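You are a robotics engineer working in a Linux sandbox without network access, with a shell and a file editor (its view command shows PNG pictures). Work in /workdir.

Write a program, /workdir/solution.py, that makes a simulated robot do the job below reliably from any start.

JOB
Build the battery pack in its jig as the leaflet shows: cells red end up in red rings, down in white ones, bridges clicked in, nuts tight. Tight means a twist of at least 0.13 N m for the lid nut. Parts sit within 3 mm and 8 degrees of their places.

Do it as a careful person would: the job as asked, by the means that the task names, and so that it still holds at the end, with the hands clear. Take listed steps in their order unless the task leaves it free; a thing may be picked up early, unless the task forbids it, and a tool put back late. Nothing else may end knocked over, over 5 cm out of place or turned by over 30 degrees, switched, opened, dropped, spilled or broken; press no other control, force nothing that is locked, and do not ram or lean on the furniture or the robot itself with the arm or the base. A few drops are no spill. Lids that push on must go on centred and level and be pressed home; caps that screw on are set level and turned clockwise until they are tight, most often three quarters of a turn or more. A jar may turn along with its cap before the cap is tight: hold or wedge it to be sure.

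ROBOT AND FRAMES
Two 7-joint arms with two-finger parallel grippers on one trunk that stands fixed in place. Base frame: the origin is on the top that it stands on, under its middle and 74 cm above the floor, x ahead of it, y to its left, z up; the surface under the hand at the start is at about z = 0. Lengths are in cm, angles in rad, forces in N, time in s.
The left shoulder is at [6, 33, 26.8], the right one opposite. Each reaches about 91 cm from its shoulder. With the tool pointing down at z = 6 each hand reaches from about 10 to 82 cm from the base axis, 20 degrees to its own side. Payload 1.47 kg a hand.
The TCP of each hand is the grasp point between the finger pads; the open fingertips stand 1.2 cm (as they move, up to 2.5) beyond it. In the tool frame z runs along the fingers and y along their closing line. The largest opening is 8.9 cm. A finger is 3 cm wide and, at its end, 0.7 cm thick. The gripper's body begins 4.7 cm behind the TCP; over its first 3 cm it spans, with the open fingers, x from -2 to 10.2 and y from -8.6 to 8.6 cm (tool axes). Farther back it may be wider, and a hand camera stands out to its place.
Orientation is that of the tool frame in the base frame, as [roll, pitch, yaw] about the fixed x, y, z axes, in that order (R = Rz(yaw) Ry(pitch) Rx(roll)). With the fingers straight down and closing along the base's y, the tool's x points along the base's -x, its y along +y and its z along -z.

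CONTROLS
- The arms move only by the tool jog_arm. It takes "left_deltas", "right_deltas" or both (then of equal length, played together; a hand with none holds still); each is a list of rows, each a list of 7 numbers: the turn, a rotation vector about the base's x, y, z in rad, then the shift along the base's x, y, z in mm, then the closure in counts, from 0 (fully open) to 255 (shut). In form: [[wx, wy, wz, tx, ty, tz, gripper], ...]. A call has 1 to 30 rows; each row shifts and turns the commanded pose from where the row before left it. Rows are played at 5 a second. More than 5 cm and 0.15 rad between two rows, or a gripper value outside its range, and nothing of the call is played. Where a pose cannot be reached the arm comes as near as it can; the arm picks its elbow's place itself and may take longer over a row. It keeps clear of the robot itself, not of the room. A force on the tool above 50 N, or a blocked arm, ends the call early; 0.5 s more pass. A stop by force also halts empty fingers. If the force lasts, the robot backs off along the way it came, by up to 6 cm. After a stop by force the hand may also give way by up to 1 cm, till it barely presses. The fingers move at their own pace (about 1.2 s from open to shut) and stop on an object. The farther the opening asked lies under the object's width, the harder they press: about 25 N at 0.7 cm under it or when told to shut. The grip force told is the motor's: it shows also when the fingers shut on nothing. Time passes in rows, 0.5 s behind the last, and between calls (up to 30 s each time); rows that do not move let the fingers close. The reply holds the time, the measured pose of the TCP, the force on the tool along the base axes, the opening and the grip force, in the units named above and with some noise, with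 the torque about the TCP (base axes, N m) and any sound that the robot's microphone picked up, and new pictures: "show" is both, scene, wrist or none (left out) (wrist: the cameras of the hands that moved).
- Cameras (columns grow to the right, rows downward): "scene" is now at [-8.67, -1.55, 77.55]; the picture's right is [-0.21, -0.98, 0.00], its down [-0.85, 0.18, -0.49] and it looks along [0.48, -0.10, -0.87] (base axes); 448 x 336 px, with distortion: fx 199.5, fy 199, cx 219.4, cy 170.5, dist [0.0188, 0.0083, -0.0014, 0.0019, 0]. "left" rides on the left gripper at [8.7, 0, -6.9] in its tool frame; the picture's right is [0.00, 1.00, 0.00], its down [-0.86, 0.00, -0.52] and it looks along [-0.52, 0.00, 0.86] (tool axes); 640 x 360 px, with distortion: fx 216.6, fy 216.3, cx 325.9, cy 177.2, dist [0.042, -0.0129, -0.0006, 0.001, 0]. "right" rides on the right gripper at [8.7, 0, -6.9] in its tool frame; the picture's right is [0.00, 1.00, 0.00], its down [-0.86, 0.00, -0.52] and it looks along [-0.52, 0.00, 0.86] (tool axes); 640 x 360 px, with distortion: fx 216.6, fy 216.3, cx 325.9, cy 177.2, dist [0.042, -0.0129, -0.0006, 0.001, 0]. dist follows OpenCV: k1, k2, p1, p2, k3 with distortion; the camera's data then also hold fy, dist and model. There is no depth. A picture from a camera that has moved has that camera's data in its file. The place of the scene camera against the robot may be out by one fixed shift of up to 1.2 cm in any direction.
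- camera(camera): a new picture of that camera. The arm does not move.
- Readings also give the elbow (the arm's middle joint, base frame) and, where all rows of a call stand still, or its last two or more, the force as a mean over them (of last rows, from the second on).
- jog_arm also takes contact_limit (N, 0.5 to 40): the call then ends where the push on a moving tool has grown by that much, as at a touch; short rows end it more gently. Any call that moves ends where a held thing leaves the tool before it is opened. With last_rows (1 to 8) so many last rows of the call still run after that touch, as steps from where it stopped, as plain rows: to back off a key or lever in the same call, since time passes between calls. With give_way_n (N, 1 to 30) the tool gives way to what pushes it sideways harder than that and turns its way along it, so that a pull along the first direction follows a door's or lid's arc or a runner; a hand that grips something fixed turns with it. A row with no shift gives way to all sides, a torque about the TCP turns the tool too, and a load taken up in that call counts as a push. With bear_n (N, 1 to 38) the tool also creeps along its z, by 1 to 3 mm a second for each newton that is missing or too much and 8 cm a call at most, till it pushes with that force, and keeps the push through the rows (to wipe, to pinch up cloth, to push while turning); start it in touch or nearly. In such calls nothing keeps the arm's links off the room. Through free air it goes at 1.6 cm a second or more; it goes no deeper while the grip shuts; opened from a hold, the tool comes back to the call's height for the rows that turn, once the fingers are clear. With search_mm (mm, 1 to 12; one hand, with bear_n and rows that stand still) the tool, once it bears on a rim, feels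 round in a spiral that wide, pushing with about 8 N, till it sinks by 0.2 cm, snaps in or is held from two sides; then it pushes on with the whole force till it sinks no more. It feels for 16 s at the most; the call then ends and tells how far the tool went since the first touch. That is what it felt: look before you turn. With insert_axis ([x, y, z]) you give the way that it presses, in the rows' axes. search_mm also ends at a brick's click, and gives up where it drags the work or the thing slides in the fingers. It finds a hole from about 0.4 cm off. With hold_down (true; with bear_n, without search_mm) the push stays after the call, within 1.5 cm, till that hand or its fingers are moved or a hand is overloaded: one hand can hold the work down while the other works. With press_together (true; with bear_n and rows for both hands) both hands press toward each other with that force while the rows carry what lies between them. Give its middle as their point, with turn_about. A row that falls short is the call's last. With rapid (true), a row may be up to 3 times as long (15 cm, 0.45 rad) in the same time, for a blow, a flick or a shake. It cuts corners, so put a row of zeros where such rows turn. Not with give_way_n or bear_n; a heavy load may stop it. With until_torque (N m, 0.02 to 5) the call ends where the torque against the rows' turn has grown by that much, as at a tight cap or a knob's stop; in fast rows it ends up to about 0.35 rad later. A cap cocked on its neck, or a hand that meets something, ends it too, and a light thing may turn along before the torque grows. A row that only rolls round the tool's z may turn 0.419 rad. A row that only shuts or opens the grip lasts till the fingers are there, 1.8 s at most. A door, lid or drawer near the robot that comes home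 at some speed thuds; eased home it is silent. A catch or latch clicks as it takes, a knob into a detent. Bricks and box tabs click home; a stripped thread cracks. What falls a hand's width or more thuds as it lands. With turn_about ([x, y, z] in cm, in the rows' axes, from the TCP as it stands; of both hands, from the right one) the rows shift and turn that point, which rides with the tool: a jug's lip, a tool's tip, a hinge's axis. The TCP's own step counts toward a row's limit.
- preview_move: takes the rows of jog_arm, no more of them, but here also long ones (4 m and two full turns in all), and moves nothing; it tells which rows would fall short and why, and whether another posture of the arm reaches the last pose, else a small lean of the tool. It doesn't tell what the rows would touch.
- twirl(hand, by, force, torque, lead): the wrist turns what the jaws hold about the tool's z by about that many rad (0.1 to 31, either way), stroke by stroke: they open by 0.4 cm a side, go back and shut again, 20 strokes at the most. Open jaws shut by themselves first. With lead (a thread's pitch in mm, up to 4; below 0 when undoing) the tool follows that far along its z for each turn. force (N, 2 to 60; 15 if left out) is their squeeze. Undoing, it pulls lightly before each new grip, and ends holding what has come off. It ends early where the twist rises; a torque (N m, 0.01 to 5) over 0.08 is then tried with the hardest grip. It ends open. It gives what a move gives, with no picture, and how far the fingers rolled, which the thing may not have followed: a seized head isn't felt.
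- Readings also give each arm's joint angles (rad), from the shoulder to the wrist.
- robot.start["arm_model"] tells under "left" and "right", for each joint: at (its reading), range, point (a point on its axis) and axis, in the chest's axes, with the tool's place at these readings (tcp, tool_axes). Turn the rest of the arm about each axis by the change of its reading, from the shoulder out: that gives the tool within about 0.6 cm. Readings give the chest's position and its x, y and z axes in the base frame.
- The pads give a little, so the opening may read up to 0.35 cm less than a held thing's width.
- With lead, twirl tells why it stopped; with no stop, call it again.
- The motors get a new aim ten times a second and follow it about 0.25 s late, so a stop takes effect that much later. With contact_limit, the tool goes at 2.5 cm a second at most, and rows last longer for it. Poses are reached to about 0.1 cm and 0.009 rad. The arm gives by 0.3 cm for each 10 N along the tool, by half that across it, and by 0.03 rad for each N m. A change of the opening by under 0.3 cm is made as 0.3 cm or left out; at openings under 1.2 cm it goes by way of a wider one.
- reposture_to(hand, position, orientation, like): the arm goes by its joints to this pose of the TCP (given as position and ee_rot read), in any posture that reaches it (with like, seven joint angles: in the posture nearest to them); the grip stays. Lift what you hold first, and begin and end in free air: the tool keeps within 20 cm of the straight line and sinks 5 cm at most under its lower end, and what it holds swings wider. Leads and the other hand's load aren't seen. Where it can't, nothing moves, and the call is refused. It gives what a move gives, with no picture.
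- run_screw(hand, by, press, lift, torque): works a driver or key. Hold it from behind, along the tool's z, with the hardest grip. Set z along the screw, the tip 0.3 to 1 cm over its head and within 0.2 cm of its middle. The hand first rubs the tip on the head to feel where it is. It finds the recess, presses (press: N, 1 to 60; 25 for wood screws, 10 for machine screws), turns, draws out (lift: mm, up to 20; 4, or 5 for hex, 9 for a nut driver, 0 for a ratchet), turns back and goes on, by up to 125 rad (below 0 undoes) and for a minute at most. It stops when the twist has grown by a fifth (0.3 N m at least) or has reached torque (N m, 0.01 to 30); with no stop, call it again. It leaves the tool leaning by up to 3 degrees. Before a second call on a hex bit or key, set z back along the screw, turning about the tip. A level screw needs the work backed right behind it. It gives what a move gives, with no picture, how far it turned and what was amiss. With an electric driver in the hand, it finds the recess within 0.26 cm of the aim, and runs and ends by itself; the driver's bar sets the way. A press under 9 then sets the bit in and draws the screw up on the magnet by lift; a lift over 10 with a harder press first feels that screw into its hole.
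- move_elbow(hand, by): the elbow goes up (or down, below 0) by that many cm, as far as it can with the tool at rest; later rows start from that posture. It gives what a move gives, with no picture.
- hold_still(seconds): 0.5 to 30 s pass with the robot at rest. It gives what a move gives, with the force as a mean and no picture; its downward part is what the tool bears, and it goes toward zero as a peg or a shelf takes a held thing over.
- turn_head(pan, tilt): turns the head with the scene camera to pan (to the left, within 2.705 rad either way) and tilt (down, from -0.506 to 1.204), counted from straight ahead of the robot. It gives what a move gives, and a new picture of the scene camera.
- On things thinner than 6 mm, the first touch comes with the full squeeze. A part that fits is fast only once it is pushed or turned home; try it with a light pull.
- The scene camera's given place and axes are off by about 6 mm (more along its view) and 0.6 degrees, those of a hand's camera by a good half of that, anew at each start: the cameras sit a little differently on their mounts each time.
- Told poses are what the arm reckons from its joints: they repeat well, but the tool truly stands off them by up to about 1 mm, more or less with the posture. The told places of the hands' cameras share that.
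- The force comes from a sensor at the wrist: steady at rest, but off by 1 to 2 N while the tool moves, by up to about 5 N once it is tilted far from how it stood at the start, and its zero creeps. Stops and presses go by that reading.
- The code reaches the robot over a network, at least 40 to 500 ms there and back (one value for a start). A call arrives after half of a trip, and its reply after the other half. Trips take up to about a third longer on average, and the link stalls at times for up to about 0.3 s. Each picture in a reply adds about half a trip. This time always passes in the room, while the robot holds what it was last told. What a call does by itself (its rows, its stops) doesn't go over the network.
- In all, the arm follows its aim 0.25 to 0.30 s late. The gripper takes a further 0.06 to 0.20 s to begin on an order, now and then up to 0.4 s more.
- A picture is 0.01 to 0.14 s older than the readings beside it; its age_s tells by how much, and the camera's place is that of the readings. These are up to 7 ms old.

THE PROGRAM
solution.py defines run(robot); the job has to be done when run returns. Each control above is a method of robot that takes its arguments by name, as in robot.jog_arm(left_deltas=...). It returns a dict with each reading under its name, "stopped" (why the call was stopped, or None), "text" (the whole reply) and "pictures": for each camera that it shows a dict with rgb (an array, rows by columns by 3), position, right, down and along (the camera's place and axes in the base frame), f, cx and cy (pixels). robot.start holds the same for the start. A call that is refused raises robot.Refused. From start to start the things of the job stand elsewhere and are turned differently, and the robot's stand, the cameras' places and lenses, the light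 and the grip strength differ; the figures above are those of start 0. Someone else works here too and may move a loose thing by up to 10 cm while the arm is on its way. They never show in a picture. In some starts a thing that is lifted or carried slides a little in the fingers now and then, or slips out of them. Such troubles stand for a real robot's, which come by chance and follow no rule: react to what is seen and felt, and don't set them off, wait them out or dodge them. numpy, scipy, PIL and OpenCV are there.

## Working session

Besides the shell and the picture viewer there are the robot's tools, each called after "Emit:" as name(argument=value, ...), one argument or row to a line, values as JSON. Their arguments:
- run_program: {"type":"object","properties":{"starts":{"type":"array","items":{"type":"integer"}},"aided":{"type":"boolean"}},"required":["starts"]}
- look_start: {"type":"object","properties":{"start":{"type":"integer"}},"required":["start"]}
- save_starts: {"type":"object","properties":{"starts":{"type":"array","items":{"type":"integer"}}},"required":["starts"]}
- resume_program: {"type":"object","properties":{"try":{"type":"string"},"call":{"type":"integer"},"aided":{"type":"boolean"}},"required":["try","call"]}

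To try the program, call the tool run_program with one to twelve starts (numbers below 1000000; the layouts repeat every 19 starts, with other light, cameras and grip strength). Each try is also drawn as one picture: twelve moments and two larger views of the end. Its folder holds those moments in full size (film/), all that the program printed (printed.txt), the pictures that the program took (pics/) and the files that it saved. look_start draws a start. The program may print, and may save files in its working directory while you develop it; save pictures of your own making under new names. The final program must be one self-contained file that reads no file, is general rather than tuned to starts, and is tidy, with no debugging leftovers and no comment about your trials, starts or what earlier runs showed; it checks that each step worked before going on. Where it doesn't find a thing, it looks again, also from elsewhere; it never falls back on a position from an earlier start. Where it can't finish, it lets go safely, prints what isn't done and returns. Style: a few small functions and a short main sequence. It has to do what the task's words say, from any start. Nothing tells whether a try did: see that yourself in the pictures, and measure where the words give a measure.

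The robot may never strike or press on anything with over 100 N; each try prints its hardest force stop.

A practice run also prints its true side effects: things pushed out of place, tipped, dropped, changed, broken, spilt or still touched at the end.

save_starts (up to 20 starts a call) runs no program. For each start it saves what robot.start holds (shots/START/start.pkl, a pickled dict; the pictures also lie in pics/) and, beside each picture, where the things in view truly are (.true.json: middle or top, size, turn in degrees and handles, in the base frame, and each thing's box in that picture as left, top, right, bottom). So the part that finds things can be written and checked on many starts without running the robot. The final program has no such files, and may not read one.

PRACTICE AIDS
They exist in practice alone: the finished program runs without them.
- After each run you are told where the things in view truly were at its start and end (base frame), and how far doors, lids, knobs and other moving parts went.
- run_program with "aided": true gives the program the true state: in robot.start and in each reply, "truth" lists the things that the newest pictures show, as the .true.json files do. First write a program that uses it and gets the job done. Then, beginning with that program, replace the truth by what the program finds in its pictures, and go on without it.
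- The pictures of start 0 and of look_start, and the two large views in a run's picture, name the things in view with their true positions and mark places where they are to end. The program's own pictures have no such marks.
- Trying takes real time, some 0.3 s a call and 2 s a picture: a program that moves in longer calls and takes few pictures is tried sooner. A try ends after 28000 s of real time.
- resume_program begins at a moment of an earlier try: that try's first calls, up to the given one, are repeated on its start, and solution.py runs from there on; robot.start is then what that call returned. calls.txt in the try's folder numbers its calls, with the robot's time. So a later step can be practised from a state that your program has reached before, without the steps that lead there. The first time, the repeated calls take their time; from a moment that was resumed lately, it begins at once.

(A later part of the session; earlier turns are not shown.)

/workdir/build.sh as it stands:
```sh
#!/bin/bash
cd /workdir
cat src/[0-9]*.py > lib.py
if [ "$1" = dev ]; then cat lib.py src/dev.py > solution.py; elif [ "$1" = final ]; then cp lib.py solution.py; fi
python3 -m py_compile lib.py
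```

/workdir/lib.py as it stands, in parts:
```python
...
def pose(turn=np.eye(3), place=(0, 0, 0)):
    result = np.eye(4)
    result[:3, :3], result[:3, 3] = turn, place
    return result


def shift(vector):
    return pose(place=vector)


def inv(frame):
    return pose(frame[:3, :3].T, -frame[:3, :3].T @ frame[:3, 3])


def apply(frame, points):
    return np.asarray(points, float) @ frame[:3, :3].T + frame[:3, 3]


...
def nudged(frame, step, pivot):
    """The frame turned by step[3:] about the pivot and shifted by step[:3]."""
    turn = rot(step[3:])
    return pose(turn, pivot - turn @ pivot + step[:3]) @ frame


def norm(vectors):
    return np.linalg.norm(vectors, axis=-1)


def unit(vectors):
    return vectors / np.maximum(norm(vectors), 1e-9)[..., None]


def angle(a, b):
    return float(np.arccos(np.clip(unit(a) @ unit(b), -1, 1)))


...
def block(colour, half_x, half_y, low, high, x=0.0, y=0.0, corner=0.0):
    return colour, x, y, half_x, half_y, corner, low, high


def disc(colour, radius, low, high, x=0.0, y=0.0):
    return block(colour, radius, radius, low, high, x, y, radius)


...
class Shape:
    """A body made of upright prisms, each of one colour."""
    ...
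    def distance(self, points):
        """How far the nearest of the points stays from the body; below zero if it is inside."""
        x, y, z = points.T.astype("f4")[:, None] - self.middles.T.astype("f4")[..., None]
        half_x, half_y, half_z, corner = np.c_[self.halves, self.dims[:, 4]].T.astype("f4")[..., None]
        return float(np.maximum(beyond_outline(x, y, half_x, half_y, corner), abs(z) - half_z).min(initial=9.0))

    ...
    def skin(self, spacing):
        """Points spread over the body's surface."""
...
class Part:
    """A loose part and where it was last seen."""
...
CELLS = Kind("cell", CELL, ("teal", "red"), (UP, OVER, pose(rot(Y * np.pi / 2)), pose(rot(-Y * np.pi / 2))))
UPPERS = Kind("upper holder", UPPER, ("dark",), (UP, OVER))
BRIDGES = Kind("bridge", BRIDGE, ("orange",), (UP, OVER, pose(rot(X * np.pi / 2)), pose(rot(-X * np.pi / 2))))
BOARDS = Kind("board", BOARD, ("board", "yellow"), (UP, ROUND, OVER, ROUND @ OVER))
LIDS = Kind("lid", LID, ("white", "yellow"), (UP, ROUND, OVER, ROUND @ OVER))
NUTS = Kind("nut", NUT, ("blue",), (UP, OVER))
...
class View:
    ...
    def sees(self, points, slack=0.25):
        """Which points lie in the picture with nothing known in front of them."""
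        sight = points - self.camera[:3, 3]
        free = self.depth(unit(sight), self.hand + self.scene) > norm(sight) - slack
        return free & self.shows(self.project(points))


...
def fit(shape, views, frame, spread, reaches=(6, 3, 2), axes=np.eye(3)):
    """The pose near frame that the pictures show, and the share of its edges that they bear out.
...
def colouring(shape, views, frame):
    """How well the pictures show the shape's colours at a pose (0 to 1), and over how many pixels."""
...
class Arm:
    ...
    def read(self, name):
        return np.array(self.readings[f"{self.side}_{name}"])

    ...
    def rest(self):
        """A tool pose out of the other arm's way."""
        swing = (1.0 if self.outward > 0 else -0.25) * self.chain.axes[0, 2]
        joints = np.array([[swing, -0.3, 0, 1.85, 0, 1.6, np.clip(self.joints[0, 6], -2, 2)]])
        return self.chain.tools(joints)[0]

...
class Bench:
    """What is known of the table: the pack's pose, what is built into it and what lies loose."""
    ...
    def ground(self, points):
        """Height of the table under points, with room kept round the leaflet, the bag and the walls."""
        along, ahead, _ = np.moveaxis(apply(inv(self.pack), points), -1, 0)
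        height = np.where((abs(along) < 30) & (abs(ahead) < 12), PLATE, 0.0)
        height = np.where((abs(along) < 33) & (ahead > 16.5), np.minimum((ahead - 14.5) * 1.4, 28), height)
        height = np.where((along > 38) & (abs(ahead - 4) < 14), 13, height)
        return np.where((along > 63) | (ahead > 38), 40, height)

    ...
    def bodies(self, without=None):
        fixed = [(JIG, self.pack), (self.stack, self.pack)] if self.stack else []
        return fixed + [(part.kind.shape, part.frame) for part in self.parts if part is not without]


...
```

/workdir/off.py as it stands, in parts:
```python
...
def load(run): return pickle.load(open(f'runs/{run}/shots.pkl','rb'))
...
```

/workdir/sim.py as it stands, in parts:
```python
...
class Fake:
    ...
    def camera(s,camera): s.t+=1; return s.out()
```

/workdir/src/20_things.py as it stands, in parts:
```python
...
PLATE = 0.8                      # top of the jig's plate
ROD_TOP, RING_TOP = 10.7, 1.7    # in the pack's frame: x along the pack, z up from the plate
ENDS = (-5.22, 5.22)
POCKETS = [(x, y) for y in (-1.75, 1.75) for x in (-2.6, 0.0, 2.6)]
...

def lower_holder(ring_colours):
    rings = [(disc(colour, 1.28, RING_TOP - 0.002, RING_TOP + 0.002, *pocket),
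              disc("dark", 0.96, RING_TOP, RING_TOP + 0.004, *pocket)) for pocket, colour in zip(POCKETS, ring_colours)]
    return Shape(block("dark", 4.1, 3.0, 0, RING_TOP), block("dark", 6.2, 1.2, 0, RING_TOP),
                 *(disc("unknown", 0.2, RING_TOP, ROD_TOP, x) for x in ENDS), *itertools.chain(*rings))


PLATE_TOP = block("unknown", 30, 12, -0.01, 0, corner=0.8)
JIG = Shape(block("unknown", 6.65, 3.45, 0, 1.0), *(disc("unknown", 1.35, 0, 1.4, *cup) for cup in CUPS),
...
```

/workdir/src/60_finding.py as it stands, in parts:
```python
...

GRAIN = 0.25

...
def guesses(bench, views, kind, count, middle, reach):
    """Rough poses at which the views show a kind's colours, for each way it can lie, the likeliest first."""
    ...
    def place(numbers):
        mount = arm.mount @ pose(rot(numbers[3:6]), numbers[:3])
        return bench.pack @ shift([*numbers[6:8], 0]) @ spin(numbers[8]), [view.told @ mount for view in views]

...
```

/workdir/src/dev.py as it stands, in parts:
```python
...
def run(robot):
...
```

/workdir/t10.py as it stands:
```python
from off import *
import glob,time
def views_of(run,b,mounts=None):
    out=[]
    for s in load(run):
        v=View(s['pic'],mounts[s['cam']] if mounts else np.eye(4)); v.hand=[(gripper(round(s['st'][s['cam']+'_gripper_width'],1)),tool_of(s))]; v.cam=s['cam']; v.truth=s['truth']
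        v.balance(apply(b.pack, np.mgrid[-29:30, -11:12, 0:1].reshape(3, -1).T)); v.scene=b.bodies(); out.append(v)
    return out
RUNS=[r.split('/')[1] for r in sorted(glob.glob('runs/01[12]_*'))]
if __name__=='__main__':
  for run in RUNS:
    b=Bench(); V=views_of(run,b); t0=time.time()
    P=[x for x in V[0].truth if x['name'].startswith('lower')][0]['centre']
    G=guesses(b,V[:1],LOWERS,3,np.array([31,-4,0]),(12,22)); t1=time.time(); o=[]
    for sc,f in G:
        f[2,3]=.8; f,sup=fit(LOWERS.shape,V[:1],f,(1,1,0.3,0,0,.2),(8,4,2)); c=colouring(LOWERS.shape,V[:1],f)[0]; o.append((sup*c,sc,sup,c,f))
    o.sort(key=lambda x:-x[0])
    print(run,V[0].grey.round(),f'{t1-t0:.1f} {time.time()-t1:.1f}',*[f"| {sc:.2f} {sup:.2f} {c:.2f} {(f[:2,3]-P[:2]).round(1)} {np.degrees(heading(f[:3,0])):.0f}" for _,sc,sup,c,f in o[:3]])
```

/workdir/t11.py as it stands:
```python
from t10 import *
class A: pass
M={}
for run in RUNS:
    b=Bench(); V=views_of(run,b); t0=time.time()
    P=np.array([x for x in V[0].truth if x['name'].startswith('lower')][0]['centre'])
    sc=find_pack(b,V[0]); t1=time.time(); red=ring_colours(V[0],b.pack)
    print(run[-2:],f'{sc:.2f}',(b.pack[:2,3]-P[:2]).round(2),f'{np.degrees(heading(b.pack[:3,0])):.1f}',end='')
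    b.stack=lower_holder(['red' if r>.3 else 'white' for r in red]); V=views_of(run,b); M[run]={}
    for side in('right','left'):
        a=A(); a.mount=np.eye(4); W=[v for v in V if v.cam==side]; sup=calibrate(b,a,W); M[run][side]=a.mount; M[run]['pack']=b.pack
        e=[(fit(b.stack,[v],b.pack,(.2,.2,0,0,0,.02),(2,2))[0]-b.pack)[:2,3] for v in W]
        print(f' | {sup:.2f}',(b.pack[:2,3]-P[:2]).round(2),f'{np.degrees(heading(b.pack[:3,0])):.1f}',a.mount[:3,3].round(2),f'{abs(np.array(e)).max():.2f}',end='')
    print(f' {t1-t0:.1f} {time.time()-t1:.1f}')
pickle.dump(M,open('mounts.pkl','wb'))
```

```bash
cd /workdir; python3 - <<'E'
s=open('src/20_things.py').read()
a=s.index('def lower_holder'); b=s.index('PLATE_TOP')
s=s[:a]+'''def lower_holder(ring_colours):
    rings = [(disc(colour, 1.26, 1.53, RING_TOP, *pocket), disc("dark", 0.96, RING_TOP, RING_TOP + 0.002, *pocket))
             for pocket, colour in zip(POCKETS, ring_colours)]
    return Shape(block("dark", 4.16, 3.03, 0, 1.53), block("dark", 6.24, 1.22, 0, 1.53),
                 *(disc("unknown", 0.2, 1.53, ROD_TOP, x) for x in ENDS), *itertools.chain(*rings))


'''+s[b:]
s=s.replace('"unknown", 30, 12,','"unknown", 29.93, 11.92,').replace("10.7, 1.7 ","10.7, 1.68")
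open('src/20_things.py','w').write(s)
E
cat >> src/60_finding.py <<'E'


def best_views(views, shape, frame, count=3):
    """The few views that show most of a posed shape, from as near as can be."""
    points = apply(frame, shape.skin(1.0))
    worth = [view.sees(points, 0).mean() / norm(view.camera[:3, 3] - frame[:3, 3]) for view in views]
    return [views[index] for index in np.argsort(worth)[::-1][:count] if worth[index] > 0.005]


def levelled(bench, kind, frame):
    """The pose lying level on the table that is nearest to a pose, if one is near."""
    turn = frame[:3, :3]
    ups = [rest[2, :3] for rest in kind.rests]
    if kind is CELLS:
        ups.append(unit(turn[2] * [1, 1, 0]))
    up = turn @ max(ups, key=lambda up: up @ turn[2])
    level = nudged(frame, np.r_[0, 0, 0, unit(np.cross(up, Z)) * angle(up, Z)], apply(frame, kind.shape.middle))
    points = apply(level, kind.shape.skin(0.4))
    sink = (points[:, 2] - bench.ground(points)).min()
    return shift(-Z * sink) @ level if angle(up, Z) < 0.25 and abs(sink) < 0.45 else None


def examine(bench, views, kind, frame, spread, reaches):
    """Fits a part near a pose. Gives how sure that is, from 0 to 1, and its pose."""
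    views = best_views(views, kind.shape, frame)
    if not views:
        return 0.0, frame
    frame, support = fit(kind.shape, views, frame, spread, reaches)
    level = levelled(bench, kind, frame)
    if level is not None and support > 0.2:
        level, level_support = fit(kind.shape, views, level, (0.3, 0.3, 0, 0, 0, 0.1), (2, 2))
        if level_support > support - 0.06:
            frame, support = level, level_support
    return support * colouring(kind.shape, views, frame)[0], frame


def spot(bench, views, kind, count, middle, reach, log=None):
    """Adds to the bench up to so many new parts of a kind that the views show round a place."""
    for view in views:
        view.scene = bench.bodies()
    rough = guesses(bench, views, kind, count + 1, middle, reach)
    fitted = [examine(bench, views, kind, frame, (0.6, 0.6, 0.5, 0.25, 0.25, 0.25), (7, 4, 3, 2))
              for _, frame in rough[:3 * count + 3]]
    if log is not None: log += [(kind, r[0], r[1], *f) for r, f in zip(rough, fitted)]
    for merit, frame in sorted(fitted, key=lambda result: -result[0]):
        core = apply(frame, kind.shape.middles[:1])
        apart = all(shape.distance(apply(inv(other), core)) > 0 for shape, other in bench.bodies()[1:])
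        if count and merit > SURE and apart:
            bench.parts.append(Part(kind, frame))
            count -= 1
E
sed -i 's/^GRAIN = 0.25/GRAIN = 0.25                     # of the maps in which colours are sought\nSURE = 0.3                       # the least merit of a fit that counts/' src/60_finding.py
./build.sh; python3 t11.py | cut -c1-150 | head -5; cat > t16.py <<'E'
from t10 import *
import sys
M=pickle.load(open('mounts.pkl','rb'))
KIND={'pack cell':CELLS,'upper cell holder':UPPERS,'contact bridge':BRIDGES,'protection board':BOARDS,'pack lid':LIDS,'lid nut':NUTS}
def alltruth(V):
    T={}
    for v in V:
        for t in v.truth:
            if t['name'] in KIND: T[(t['name'],*np.round(t['centre']))]=t
    return list(T.values())
def tilt(f): return np.degrees(angle(f[:3,2],Z))
def go(run,verbose=None):
    b=Bench(); b.pack=M[run]['pack']; b.stack=lower_holder(['red','white']*3); V=views_of(run,b,M[run]); T=alltruth(V); t0=time.time(); log=[]
    for kind,n in((UPPERS,1),(LIDS,1),(BOARDS,1),(CELLS,6),(BRIDGES,3),(NUTS,2)): spot(b,V,kind,n,apply(b.pack,[0,-9,0]),(28,42),log)
    o=[]
    for t in T:
        c=[p for p in b.parts if p.kind is KIND[t['name']]]; p=min(c,key=lambda p:norm(p.middle-t['centre']),default=None)
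        e=norm(p.middle-t['centre']) if p else 99; m=[l[3] for l in log if p and l[4] is p.frame]
        if e>.25 or abs(tilt(p.frame)-t['tilt'])>4 or m[0]<.45: o.append(f"{KIND[t['name']].name} {t['centre']} t{t['tilt']}: "+(f"e={e:.2f} t{tilt(p.frame):.0f} m={m[0]:.2f}" if e<3 else 'MISSED'))
    false=[f'{l[0].name} {l[3]:.2f}' for l in log if l[3]>.2 and min([norm(apply(l[4],l[0].shape.middle)-t['centre']) for t in T if KIND[t['name']] is l[0]],default=9)>1.5]
    print(run[-2:],f'{time.time()-t0:.0f}s',len(b.parts),'; '.join(o),'FALSE' if false else '',*false,flush=True)
    for l in log:
        if l[0].name==verbose: print(f'  {l[1]:.2f}',apply(l[2],l[0].shape.middle),f't{tilt(l[2]):.0f} -> {l[3]:.2f}',apply(l[4],l[0].shape.middle),f't{tilt(l[4]):.0f}')
    return b,V,log
if __name__=='__main__':
    from multiprocessing import Pool
    if len(sys.argv)>1: go([r for r in RUNS if r.endswith(sys.argv[1])][0],sys.argv[2])
    else: 
        def f(r): go(r)
        Pool(2).map(f,RUNS,1)
E
export OMP_NUM_THREADS=1 OPENBLAS_NUM_THREADS=1; python3 t11.py >/dev/null; python3 t16.py
```

```text
21 0.47 [-0.17  0.04] -90.3 | 0.77 [-0.03  0.1 ] -89.8 [ 0.16  0.21 -0.16] 0.07 | 0.77 [-0.08  0.1 ] -90.0 [0.25 0.15 0.01] 0.03 0.4 2.2
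22 0.53 [-0.28 -0.37] -89.8 | 0.75 [-0.01 -0.09] -89.7 [ 0.21  0.34 -0.05] 0.03 | 0.73 [-0.06  0.02] -90.1 [ 0.03 -0.29 -0.19] 0.09 0.4 2.4
23 0.51 [ 0.08 -0.02] -90.2 | 0.76 [ 0.08 -0.05] -90.0 [-0.17 -0.01 -0.37] 0.06 | 0.72 [0.18 0.05] -89.9 [ 0.02  0.05 -0.14] 0.03 0.3 2.1
24 0.50 [-0.63 -0.16] -89.9 | 0.71 [-0.11 -0.04] -89.9 [-0.14  0.31 -0.19] 0.04 | 0.74 [ 0.11 -0.17] -89.5 [-0.15  0.07 -0.05] 0.04 0.4 2.0
25 0.62 [-0.34  0.05] -90.2 | 0.75 [ 0.02 -0.04] -90.0 [-0.13  0.07  0.05] 0.03 | 0.74 [-0.05  0.1 ] -90.0 [ 0.04  0.04 -0.85] 0.04 0.3 2.2
21 34s 14 cell [22.3, 3.0, 4.1] t180: e=0.17 t180 m=0.43; cell [27.8, 12.0, 4.1] t180: e=0.22 t180 m=0.44; cell [27.8, 3.0, 4.1] t180: e=0.17 t180 m=0.41; upper holder [37.4, 18.3, 2.1] t0: e=1.36 t174 m=0.44; lid [36.5, -26.5, 1.5] t0: e=0.64 t5 m=0.59; bridge [8.8, -13.7, 0.7] t0: e=0.46 t2 m=0.70 FALSE upper holder 0.43 lid 0.36 lid 0.34 lid 0.40 board 0.59 board 0.48 board 0.28 board 0.28 nut 0.40
22 34s 12 cell [11.5, 19.0, 0.9] t90: e=0.07 t90 m=0.45; cell [22.3, 8.0, 4.1] t180: MISSED; cell [27.8, 17.0, 4.1] t180: e=0.35 t178 m=0.44; cell [27.8, 8.0, 4.1] t180: MISSED; board [29.0, -20.2, 2.5] t18: e=0.41 t16 m=0.66; lid [36.5, -30.9, 1.4] t1: e=0.39 t1 m=0.56; bridge [21.8, -29.3, 1.5] t0: e=0.90 t8 m=0.73; bridge [17.4, -11.5, 1.3] t9: e=0.55 t10 m=0.79; bridge [22.4, -1.5, 1.5] t0: e=0.49 t1 m=0.79; nut [34.3, -2.7, 1.5] t0: e=0.32 t2 m=0.84 FALSE lid 0.23 lid 0.33 board 0.34 board 0.24 board 0.22 nut 0.39
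23 32s 13 cell [22.3, 18.0, 4.1] t180: MISSED; cell [27.8, 27.0, 4.1] t180: e=0.36 t177 m=0.50; cell [27.8, 18.0, 4.1] t180: e=0.15 t180 m=0.32; lid [36.5, -11.5, 1.5] t0: e=0.52 t4 m=0.56; bridge [16.0, -4.0, 1.2] t36: e=0.79 t27 m=0.77; bridge [19.6, 2.9, 1.5] t0: e=0.27 t8 m=0.68; nut [34.9, 8.4, 1.5] t0: e=0.51 t2 m=0.83; nut [34.8, -0.7, 1.5] t0: e=0.39 t5 m=0.82 FALSE lid 0.33 lid 0.35 lid 0.43 lid 0.43 board 0.44 board 0.42 board 0.27 nut 0.41
24 34s 13 cell [27.3, 3.0, 4.1] t180: MISSED; cell [32.8, 12.0, 4.1] t180: e=0.35 t178 m=0.45; cell [32.8, 3.0, 4.1] t180: e=0.23 t180 m=0.32; upper holder [37.6, 20.7, 2.0] t10: e=0.32 t10 m=0.72; board [34.3, -26.5, 2.9] t0: e=0.30 t1 m=0.56; bridge [24.4, -16.9, 1.5] t0: e=0.34 t4 m=0.68 FALSE lid 0.26 lid 0.33 board 0.32 board 0.39 board 0.55 nut 0.37
25 33s 14 cell [27.3, 3.0, 4.1] t180: e=0.28 t178 m=0.46; cell [32.8, 12.0, 4.1] t180: e=0.12 t180 m=0.33; cell [32.8, 7.5, 4.1] t0: e=0.06 t0 m=0.43; cell [32.8, 3.0, 4.1] t180: e=0.13 t180 m=0.36; upper holder [44.4, 6.0, 2.1] t0: e=1.12 t173 m=0.52; lid [42.2, -35.4, 1.4] t1: e=0.32 t1 m=0.73; bridge [15.3, -19.1, 0.7] t0: e=0.36 t10 m=0.68; bridge [23.8, -15.5, 1.5] t0: e=0.41 t7 m=0.60; nut [42.1, -13.8, 1.5] t0: e=0.39 t4 m=0.81 FALSE lid 0.23 board 0.46 board 0.51 board 0.26 board 0.72 board 0.25 nut 0.45
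26 32s 14 cell [27.3, 18.0, 4.1] t180: e=0.15 t180 m=0.44; cell [32.8, 27.0, 4.1] t180: e=0.21 t180 m=0.33; cell [32.8, 22.5, 4.1] t0: e=0.43 t2 m=0.52; cell [32.8, 18.0, 4.1] t180: e=0.18 t180 m=0.36; upper holder [40.5, 31.5, 2.1] t0: e=0.92 t179 m=0.41; bridge [25.5, -12.0, 1.5] t0: e=0.35 t13 m=0.73; bridge [16.0, 6.6, 0.7] t0: e=0.33 t3 m=0.75; nut [47.2, 2.8, 0.7] t0: e=0.46 t26 m=0.54 FALSE lid 0.32 lid 0.26 lid 0.47 board 0.45 board 0.53 board 0.34 board 0.75 board 0.64 cell 0.21 nut 0.50
28 32s 13 cell [22.3, 8.0, 4.1] t180: MISSED; cell [27.8, 17.0, 4.1] t180: e=0.20 t180 m=0.30; cell [27.8, 12.5, 4.1] t0: e=0.18 t0 m=0.43; cell [27.8, 8.0, 4.1] t180: e=0.37 t177 m=0.38; bridge [19.6, -9.7, 1.5] t0: e=0.33 t18 m=0.57; nut [41.2, -7.1, 1.0] t45: e=0.23 t0 m=0.44 FALSE lid 0.25 lid 0.34 lid 0.24 board 0.75 board 0.54 board 0.43 board 0.35 board 0.31 nut 0.42
29 33s 14 cell [22.3, 8.0, 4.1] t180: e=0.27 t180 m=0.36; cell [27.8, 17.0, 4.1] t180: e=0.13 t180 m=0.38; cell [27.8, 8.0, 4.1] t180: e=0.12 t180 m=0.40; upper holder [38.1, 23.0, 2.1] t0: e=0.51 t14 m=0.37; bridge [17.5, -26.5, 1.3] t9: e=0.31 t9 m=0.85; bridge [19.8, -5.2, 1.5] t0: e=0.36 t7 m=0.68 FALSE lid 0.47 lid 0.41 board 0.42 board 0.72 board 0.54 board 0.23 board 0.22 nut 0.46
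30 32s 14 cell [27.3, 17.5, 4.1] t0: e=0.16 t0 m=0.45; cell [27.3, 13.0, 4.1] t180: e=0.26 t180 m=0.31; cell [32.8, 22.0, 4.1] t180: e=0.22 t180 m=0.31; cell [32.8, 17.5, 4.1] t0: e=0.07 t0 m=0.42; cell [32.8, 13.0, 4.1] t180: e=0.14 t180 m=0.32; bridge [26.1, 2.7, 1.5] t0: e=0.22 t15 m=0.68 FALSE lid 0.24 lid 0.34 lid 0.39 lid 0.39 board 0.51 board 0.43 board 0.32 board 0.71 nut 0.45
33 32s 13 cell [27.3, 8.0, 4.1] t180: MISSED; cell [32.8, 17.0, 4.1] t180: e=0.17 t180 m=0.33; cell [32.8, 8.0, 4.1] t180: e=0.13 t180 m=0.32; board [34.3, -21.5, 2.9] t0: MISSED; nut [44.6, -1.5, 1.5] t0: e=0.32 t3 m=0.77; nut [41.7, -7.1, 1.5] t0: e=0.29 t5 m=0.75 FALSE lid 0.36 lid 0.35 board 0.38 board 0.41 board 0.20 board 0.59 board 0.62 nut 0.36
34 32s 14 cell [25.3, 15.5, 4.1] t0: e=0.27 t0 m=0.70; cell [27.3, 3.0, 4.1] t180: e=0.34 t176 m=0.31; cell [32.8, 12.0, 4.1] t180: e=0.17 t180 m=0.42; cell [32.8, 3.0, 4.1] t180: e=0.33 t177 m=0.37; upper holder [40.6, 17.6, 2.1] t0: e=0.77 t6 m=0.50; board [32.8, -38.7, 1.9] t0: e=0.36 t0 m=0.58; bridge [15.3, -14.9, 0.7] t0: e=0.41 t8 m=0.71; bridge [30.2, -26.1, 1.5] t0: e=0.10 t11 m=0.58; nut [46.4, -9.6, 1.0] t38: e=0.19 t26 m=0.51 FALSE upper holder 0.41 upper holder 0.40 upper holder 0.36 board 0.38 board 0.29 board 0.46 board 0.46 nut 0.34
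35 33s 13 cell [20.0, 26.6, 4.1] t0: e=0.13 t0 m=0.39; cell [22.3, 18.0, 4.1] t180: e=0.14 t180 m=0.32; cell [27.8, 27.0, 4.1] t180: MISSED; cell [27.8, 18.0, 4.1] t180: e=0.16 t180 m=0.35; upper holder [15.8, 11.2, 2.0] t7: e=0.37 t6 m=0.75; bridge [14.7, -13.9, 0.7] t90: e=0.37 t54 m=0.47; bridge [25.9, -6.6, 1.5] t0: e=0.35 t10 m=0.73; bridge [18.7, -20.3, 1.5] t0: e=0.38 t76 m=0.47 FALSE lid 0.26 lid 0.36 lid 0.22 lid 0.39 board 0.34 board 0.21 board 0.56 board 0.22
36 32s 14 cell [27.3, 3.0, 4.1] t180: e=0.15 t180 m=0.34; cell [32.8, 12.0, 4.1] t180: e=0.34 t178 m=0.45; cell [32.8, 3.0, 4.1] t180: e=0.12 t180 m=0.34; bridge [24.9, -11.0, 1.5] t0: e=0.32 t4 m=0.73; bridge [27.9, -32.3, 1.5] t0: e=0.09 t9 m=0.83; bridge [19.4, -30.2, 0.7] t180: MISSED FALSE lid 0.34 lid 0.40 board 0.47 board 0.53 board 0.27 board 0.75 nut 0.48
37 32s 14 cell [27.3, 13.0, 4.1] t180: e=0.18 t180 m=0.34; cell [32.8, 22.0, 4.1] t180: e=0.17 t180 m=0.45; cell [32.8, 13.0, 4.1] t180: e=0.16 t180 m=0.37; lid [41.5, -16.5, 1.5] t0: e=0.65 t4 m=0.60; bridge [14.5, -14.0, 0.7] t0: e=0.45 t25 m=0.52; bridge [20.0, -0.5, 0.7] t90: e=0.36 t62 m=0.51 FALSE lid 0.34 lid 0.36 lid 0.40 lid 0.40 board 0.42 board 0.44 board 0.27 board 0.64 board 0.45 nut 0.42
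38 34s 13 cell [27.3, 12.5, 4.1] t0: e=0.10 t0 m=0.42; cell [27.3, 8.0, 4.1] t180: e=0.16 t180 m=0.31; cell [32.8, 17.0, 4.1] t180: e=0.12 t180 m=0.37; cell [32.8, 12.5, 4.1] t0: e=0.09 t0 m=0.43; cell [32.8, 8.0, 4.1] t180: MISSED; board [32.3, -31.1, 2.3] t6: e=0.42 t6 m=0.55; bridge [31.2, -14.6, 1.5] t0: e=0.45 t10 m=0.61; bridge [22.3, -10.8, 1.5] t0: MISSED; bridge [24.0, -33.0, 1.5] t0: e=0.50 t8 m=0.70; nut [45.4, -4.5, 1.5] t0: e=0.30 t0 m=0.57 FALSE lid 0.25 lid 0.28 board 0.32 board 0.21 board 0.22 nut 0.33
```

```bash
cd /workdir && ls && wc -l src/*.py && cat src/10_geometry.py src/20_things.py src/25_kinds.py
```

```text
__pycache__
build.sh
kin.py
lib.py
m4.pkl
mos.py
mounts.pkl
off.py
pics
runs
shots
sim.py
solution.py
src
start0
t1.py
t10.py
t11.py
t12.py
t13.py
t14.py
t15.py
t16.py
t2.py
t3.py
t4.py
t5.py
t6.py
t7.py
t8.py
t9.py
truth_all.txt
v
xlib.py
xp.py
  184 src/10_geometry.py
   60 src/20_things.py
   28 src/25_kinds.py
  215 src/30_vision.py
  180 src/40_arms.py
  102 src/50_bench.py
  136 src/60_finding.py
   21 src/dev.py
  926 total
"""Builds the battery pack: cells, upper holder, bridges, board, lid and nuts.

Lengths are in cm, angles in rad, forces in N. A pose is a 4 x 4 matrix.
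"""
import functools
import itertools

import cv2
import numpy as np
from scipy.spatial.transform import Rotation

# ---------------------------------------------------------------- geometry

X, Y, Z = np.eye(3)
DOWN = np.diag([-1.0, 1.0, -1.0])


def rot(vector):
    return cv2.Rodrigues(np.asarray(vector, float))[0]


def rotvec(matrix):
    return Rotation.from_matrix(matrix).as_rotvec()


def pose(turn=np.eye(3), place=(0, 0, 0)):
    result = np.eye(4)
    result[:3, :3], result[:3, 3] = turn, place
    return result


def shift(vector):
    return pose(place=vector)


def inv(frame):
    return pose(frame[:3, :3].T, -frame[:3, :3].T @ frame[:3, 3])


def apply(frame, points):
    return np.asarray(points, float) @ frame[:3, :3].T + frame[:3, 3]


def spin(yaw):
    return pose(rot(Z * yaw))


def nudged(frame, step, pivot):
    """The frame turned by step[3:] about the pivot and shifted by step[:3]."""
    turn = rot(step[3:])
    return pose(turn, pivot - turn @ pivot + step[:3]) @ frame


def norm(vectors):
    return np.linalg.norm(vectors, axis=-1)


def unit(vectors):
    return vectors / np.maximum(norm(vectors), 1e-9)[..., None]


def angle(a, b):
    return float(np.arccos(np.clip(unit(a) @ unit(b), -1, 1)))


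def heading(vector):
    return float(np.arctan2(vector[1], vector[0]))


def circle(count):
    angles = np.arange(count) * 2 * np.pi / count
    return np.c_[np.cos(angles), np.sin(angles), np.zeros(count)]


def block(colour, half_x, half_y, low, high, x=0.0, y=0.0, corner=0.0):
    return colour, x, y, half_x, half_y, corner, low, high


def disc(colour, radius, low, high, x=0.0, y=0.0):
    return block(colour, radius, radius, low, high, x, y, radius)


def beyond_outline(x, y, half_x, half_y, corner):
    """How far points lie outside a rounded rectangle round the origin."""
    x, y = abs(x) - half_x + corner, abs(y) - half_y + corner
    return np.hypot(np.maximum(x, 0), np.maximum(y, 0)) + np.minimum(np.maximum(x, y), 0) - corner


def outline(x, y, half_x, half_y, corner, spacing):
    """Points round a rounded rectangle, and the tangents there."""
    inner = np.array([half_x - corner, half_y - corner, 0])
    count = 4 * max(3 if inner.max() < 0.01 else 1, round(corner * np.pi / 2 / spacing))
    normals = circle(count) @ rot(Z * np.pi / count).T
    points = [np.sign(normals) * inner + corner * normals] if corner else []
    tangents = [np.cross(Z, normals)] if corner else []
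    for normal in np.round(circle(4)):
        along = np.cross(Z, normal)
        half = abs(along @ inner)
        steps = max(0, round(2 * half / spacing))
        stops = ((np.arange(steps) + 0.5) / max(steps, 1) * 2 - 1) * half
        points.append(normal * (abs(normal @ inner) + corner) + np.outer(stops, along))
        tangents.append(np.tile(along, (steps, 1)))
    return np.vstack(points) + [x, y, 0], np.vstack(tangents)


class Shape:
    """A body made of upright prisms, each of one colour."""

    FACES = np.vstack([circle(16), Z, -Z])

    def __init__(self, *solids, spacing=0.25, ground="unknown"):
        self.solids, self.spacing = solids, spacing
        self.colours = np.array([solid[0] for solid in solids] + [ground])
        self.dims = np.array([solid[1:] for solid in solids], float)
        x, y, half_x, half_y, corner, low, high = self.dims.T
        self.middles = np.c_[x, y, (low + high) / 2]
        self.halves = np.c_[half_x, half_y, (high - low) / 2]
        self.offsets = self.middles @ self.FACES.T + self.halves @ abs(self.FACES).T
        self.offsets -= np.outer(corner, abs(self.FACES).sum(1) - 1)
        self.low = (self.middles - self.halves).min(0)
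        self.high = (self.middles + self.halves).max(0)
        self.middle = (self.low + self.high) / 2
        self.radius = norm(self.high - self.middle)
        self.outlines = [outline(*dims[:5], spacing * max(1, dims[2] / 12)) for dims in self.dims]

    def cast(self, eye, rays):
        """Distance, solid and face where each ray first meets the body (inf, -1 for a miss)."""
        sight = self.middles - eye
        ray, solid = np.nonzero((sight ** 2).sum(1) - (rays @ sight.T) ** 2 < (self.halves ** 2).sum(1))
        slope = (rays @ self.FACES.T + 1e-9).astype("f4")[ray]
        reach = (self.offsets - self.FACES @ eye).astype("f4")[solid] / slope
        entries = np.where(slope < 0, reach, -np.inf)
        entry = entries.max(1)
        hits = np.flatnonzero((entry > 0) & (entry < np.where(slope > 0, reach, np.inf).min(1)))
        hits = hits[np.argsort(-entry[hits], kind="stable")]
        distances, (solids, faces) = np.full(len(rays), np.inf), np.full((2, len(rays)), -1)
        distances[ray[hits]], solids[ray[hits]], faces[ray[hits]] = entry[hits], solid[hits], entries[hits].argmax(1)
        return distances, solids, faces

    def rims(self, eye):
        """Points, tangents and solids of the lines that each solid turns to the eye."""
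        found = []
        for index, (dims, (points, tangents)) in enumerate(zip(self.dims, self.outlines)):
            low, high = dims[5:]
            facing = (np.cross(tangents, Z) * (eye - points)).sum(1) > 0
            levels = [(high, facing | (eye[2] > high)), (low, facing | (eye[2] < low))][:1 + (high - low > 0.03)]
            lines = [(points[seen] + Z * level, tangents[seen]) for level, seen in levels]
            heights = np.arange(low + self.spacing / 2, high, self.spacing)
            if len(heights) and facing.any():
                around = np.sign(RIM) * (self.halves[index] - dims[4]) + dims[4] * RIM + [*dims[:2], 0]
                sight = around[:, 0] - eye[0] + 1j * (around[:, 1] - eye[1])
                bearing = np.angle(sight * np.conj(sight.mean()))
                for point in around[[bearing.argmin(), bearing.argmax()]]:
                    lines.append((point + np.outer(heights, Z), np.tile(Z, (len(heights), 1))))
            found += [(points, tangents, np.full(len(points), index)) for points, tangents in lines]
        return [np.concatenate(column) for column in zip(*found)]

    def distance(self, points):
        """How far the nearest of the points stays from the body; below zero if it is inside."""
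        x, y, z = points.T.astype("f4")[:, None] - self.middles.T.astype("f4")[..., None]
        half_x, half_y, half_z, corner = np.c_[self.halves, self.dims[:, 4]].T.astype("f4")[..., None]
        return float(np.maximum(beyond_outline(x, y, half_x, half_y, corner), abs(z) - half_z).min(initial=9.0))

    def placed(self, frame):
        """The solids as they stand at a pose that is square to the axes."""
        middles, halves = apply(frame, self.middles), self.halves @ abs(frame[:3, :3]).T
        corners = self.dims[:, 4] * abs(frame[2, 2])
        return [block(colour, half_x, half_y, z - half_z, z + half_z, x, y, corner) for colour, corner, (x, y, z),
                (half_x, half_y, half_z) in zip(self.colours, corners, middles, halves)]

    @functools.cache
    def skin(self, spacing):
        """Points spread over the body's surface."""
        found = []
        for x, y, half_x, half_y, corner, low, high in self.dims[self.halves[:, 2] > 0.015]:
            ring = outline(x, y, half_x, half_y, corner, spacing)[0]
            found += [ring + Z * level for level in np.linspace(low, high, int((high - low) / spacing) + 2)]
            for scale in np.arange(0, 1, spacing / min(half_x, half_y)):
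                found += [(ring - [x, y, 0]) * scale + [x, y, level] for level in (low, high)]
        points = np.vstack(found)
        return points[np.unique(np.round(points / spacing * 1.5), axis=0, return_index=True)[1]]


RIM = circle(96) @ rot(Z * np.pi / 96).T


# ---------------------------------------------------------------- the things of the job

COLOURS = dict(
    orange=(1.46, 0.78, 0.4), blue=(0.36, 0.58, 0.97), brass=(0.9, 0.7, 0.35), teal=(0.33, 0.66, 0.63),
    red=(1.1, 0.42, 0.4), dark=(0.42, 0.42, 0.43), white=(1.38, 1.35, 1.28), yellow=(1.25, 1.04, 0.3),
    board=(0.32, 0.52, 0.76), steel=(1.1, 1.1, 1.08), mat=(0.62, 0.83, 1.07))

PLATE = 0.8                      # top of the jig's plate
ROD_TOP, RING_TOP = 10.7, 1.68   # in the pack's frame: x along the pack, z up from the plate
ENDS = (-5.22, 5.22)
POCKETS = [(x, y) for y in (-1.75, 1.75) for x in (-2.6, 0.0, 2.6)]
CUPS = [(x, y) for y in (-6.2, -0.7) for x in (-12.5, -17.0, -21.5)]


def lower_holder(ring_colours):
    rings = [(disc(colour, 1.26, 1.53, RING_TOP, *pocket), disc("dark", 0.96, RING_TOP, RING_TOP + 0.002, *pocket))
             for pocket, colour in zip(POCKETS, ring_colours)]
    return Shape(block("dark", 4.16, 3.03, 0, 1.53), block("dark", 6.24, 1.22, 0, 1.53),
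                 *(disc("unknown", 0.2, 1.53, ROD_TOP, x) for x in ENDS), *itertools.chain(*rings))


PLATE_TOP = block("unknown", 29.93, 11.92, -0.01, 0, corner=0.8)
JIG = Shape(block("unknown", 6.65, 3.45, 0, 1.0), *(disc("unknown", 1.35, 0, 1.4, *cup) for cup in CUPS),
            *(block("unknown", 0.4, 1.7, 0, 1.0, x, 0.8) for x in (13.2, 20.8)))
CELL = Shape(disc("teal", 0.9, 0, 5.35), disc("red", 0.9, 5.35, 6.43), disc("steel", 0.43, 6.43, 6.5),
             disc("steel", 0.69, -0.002, 0))
UPPER = Shape(block("dark", 4.1, 3.0, 0, 1.4), block("dark", 6.2, 1.2, 0, 1.4),
              *(disc("dark", 0.77, 1.4, 2.5, x) for x in ENDS),
              *(disc("unknown", 0.24, 2.5, 2.502, x) for x in ENDS),
              *(disc("unknown", 0.37, 1.4, 1.402, *pocket) for pocket in POCKETS),
              *(disc("unknown", 1.0, -0.002, 0, *pocket) for pocket in POCKETS))
BRIDGE = Shape(block("orange", 2.48, 0.7, 0.58, 1.4, corner=0.2),
               *(disc("steel", 0.36, 0, 0.58, x) for x in (-1.75, 1.75)), spacing=0.2)
BOARD = Shape(block("board", 6.1, 2.0, 0, 0.18, corner=0.3), block("yellow", 1.0, 0.69, 0.18, 2.2, x=1.2, corner=0.15),
              *(disc("unknown", 0.25, z, z + 0.002, x) for x in ENDS for z in (-0.002, 0.18)))
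LID = Shape(block("white", 6.33, 2.81, 0.15, 1.4, corner=0.6),
            block("yellow", 1.74, 1.26, 1.4, 1.402, x=-2.0), block("unknown", 1.1, 0.78, 1.4, 1.402, x=1.22, corner=0.2),
            *(disc("unknown", 0.25, 1.4, 1.402, x) for x in ENDS), *(disc("white", 0.6, 0, 0.15, x) for x in ENDS))
NUT = Shape(disc("blue", 1.08, 0.45, 1.29), disc("brass", 0.7, 0, 0.45), disc("unknown", 0.23, 1.29, 1.292), spacing=0.15)


def tip_reach(width):
    """How far the fingertips stand beyond the TCP at an opening."""
    return np.sqrt(5.5 ** 2 - (width / 2 - 0.85) ** 2) - 2.96


@functools.cache
def gripper(width):
    """The hand at an opening, in the tool frame."""
    tip, gap = tip_reach(width), width / 2
    fingers = [part for side in (-1, 1) for part in (
        block("dark", 1.5, 0.35, tip - 4.2, tip, y=side * (gap + 0.35)),
        block("dark", 0.95, 0.62, tip - 4.6, tip - 1.0, y=side * (gap + 0.62)),
        block("dark", 1.4, 1.0, tip - 6.0, tip - 4.0, y=side * (gap + 1.1)),
        block("dark", 1.2, 2.2, -8.5, tip - 5.6, y=side * (gap * 0.7 + 3.6)))]
    return Shape(*fingers, block("white", 3.0, 5.5, -10, -4.7, corner=1), block("white", 4.2, 5.5, -28, -9, corner=3),
                 block("dark", 1.5, 2.0, -13.2, -8.3, x=-4.6), block("dark", 3.0, 1.5, -12, -7.5, x=5.5),
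                 block("dark", 1.5, 2.6, -10, -5.5, x=8.8))


class Kind:
    """A sort of part: its shape, the colours that give it away and the ways in which it can lie."""

    def __init__(self, name, shape, keys, rests):
        self.name, self.shape, self.keys = name, shape, keys
        self.rests = [shift(-Z * apply(turn, shape.skin(0.4))[:, 2].min()) @ turn for turn in rests]


class Part:
    """A loose part and where it was last seen."""

    def __init__(self, kind, frame):
        self.kind, self.frame = kind, frame

    @property
    def middle(self):
        return apply(self.frame, self.kind.shape.middle)


UP, ROUND, OVER = np.eye(4), spin(np.pi), pose(rot(X * np.pi))
CELLS = Kind("cell", CELL, ("teal", "red"), (UP, OVER, pose(rot(Y * np.pi / 2)), pose(rot(-Y * np.pi / 2))))
UPPERS = Kind("upper holder", UPPER, ("dark",), (UP, OVER))
BRIDGES = Kind("bridge", BRIDGE, ("orange",), (UP, OVER, pose(rot(X * np.pi / 2)), pose(rot(-X * np.pi / 2))))
BOARDS = Kind("board", BOARD, ("board", "yellow"), (UP, ROUND, OVER, ROUND @ OVER))
LIDS = Kind("lid", LID, ("white", "yellow"), (UP, ROUND, OVER, ROUND @ OVER))
NUTS = Kind("nut", NUT, ("blue",), (UP, OVER))
```

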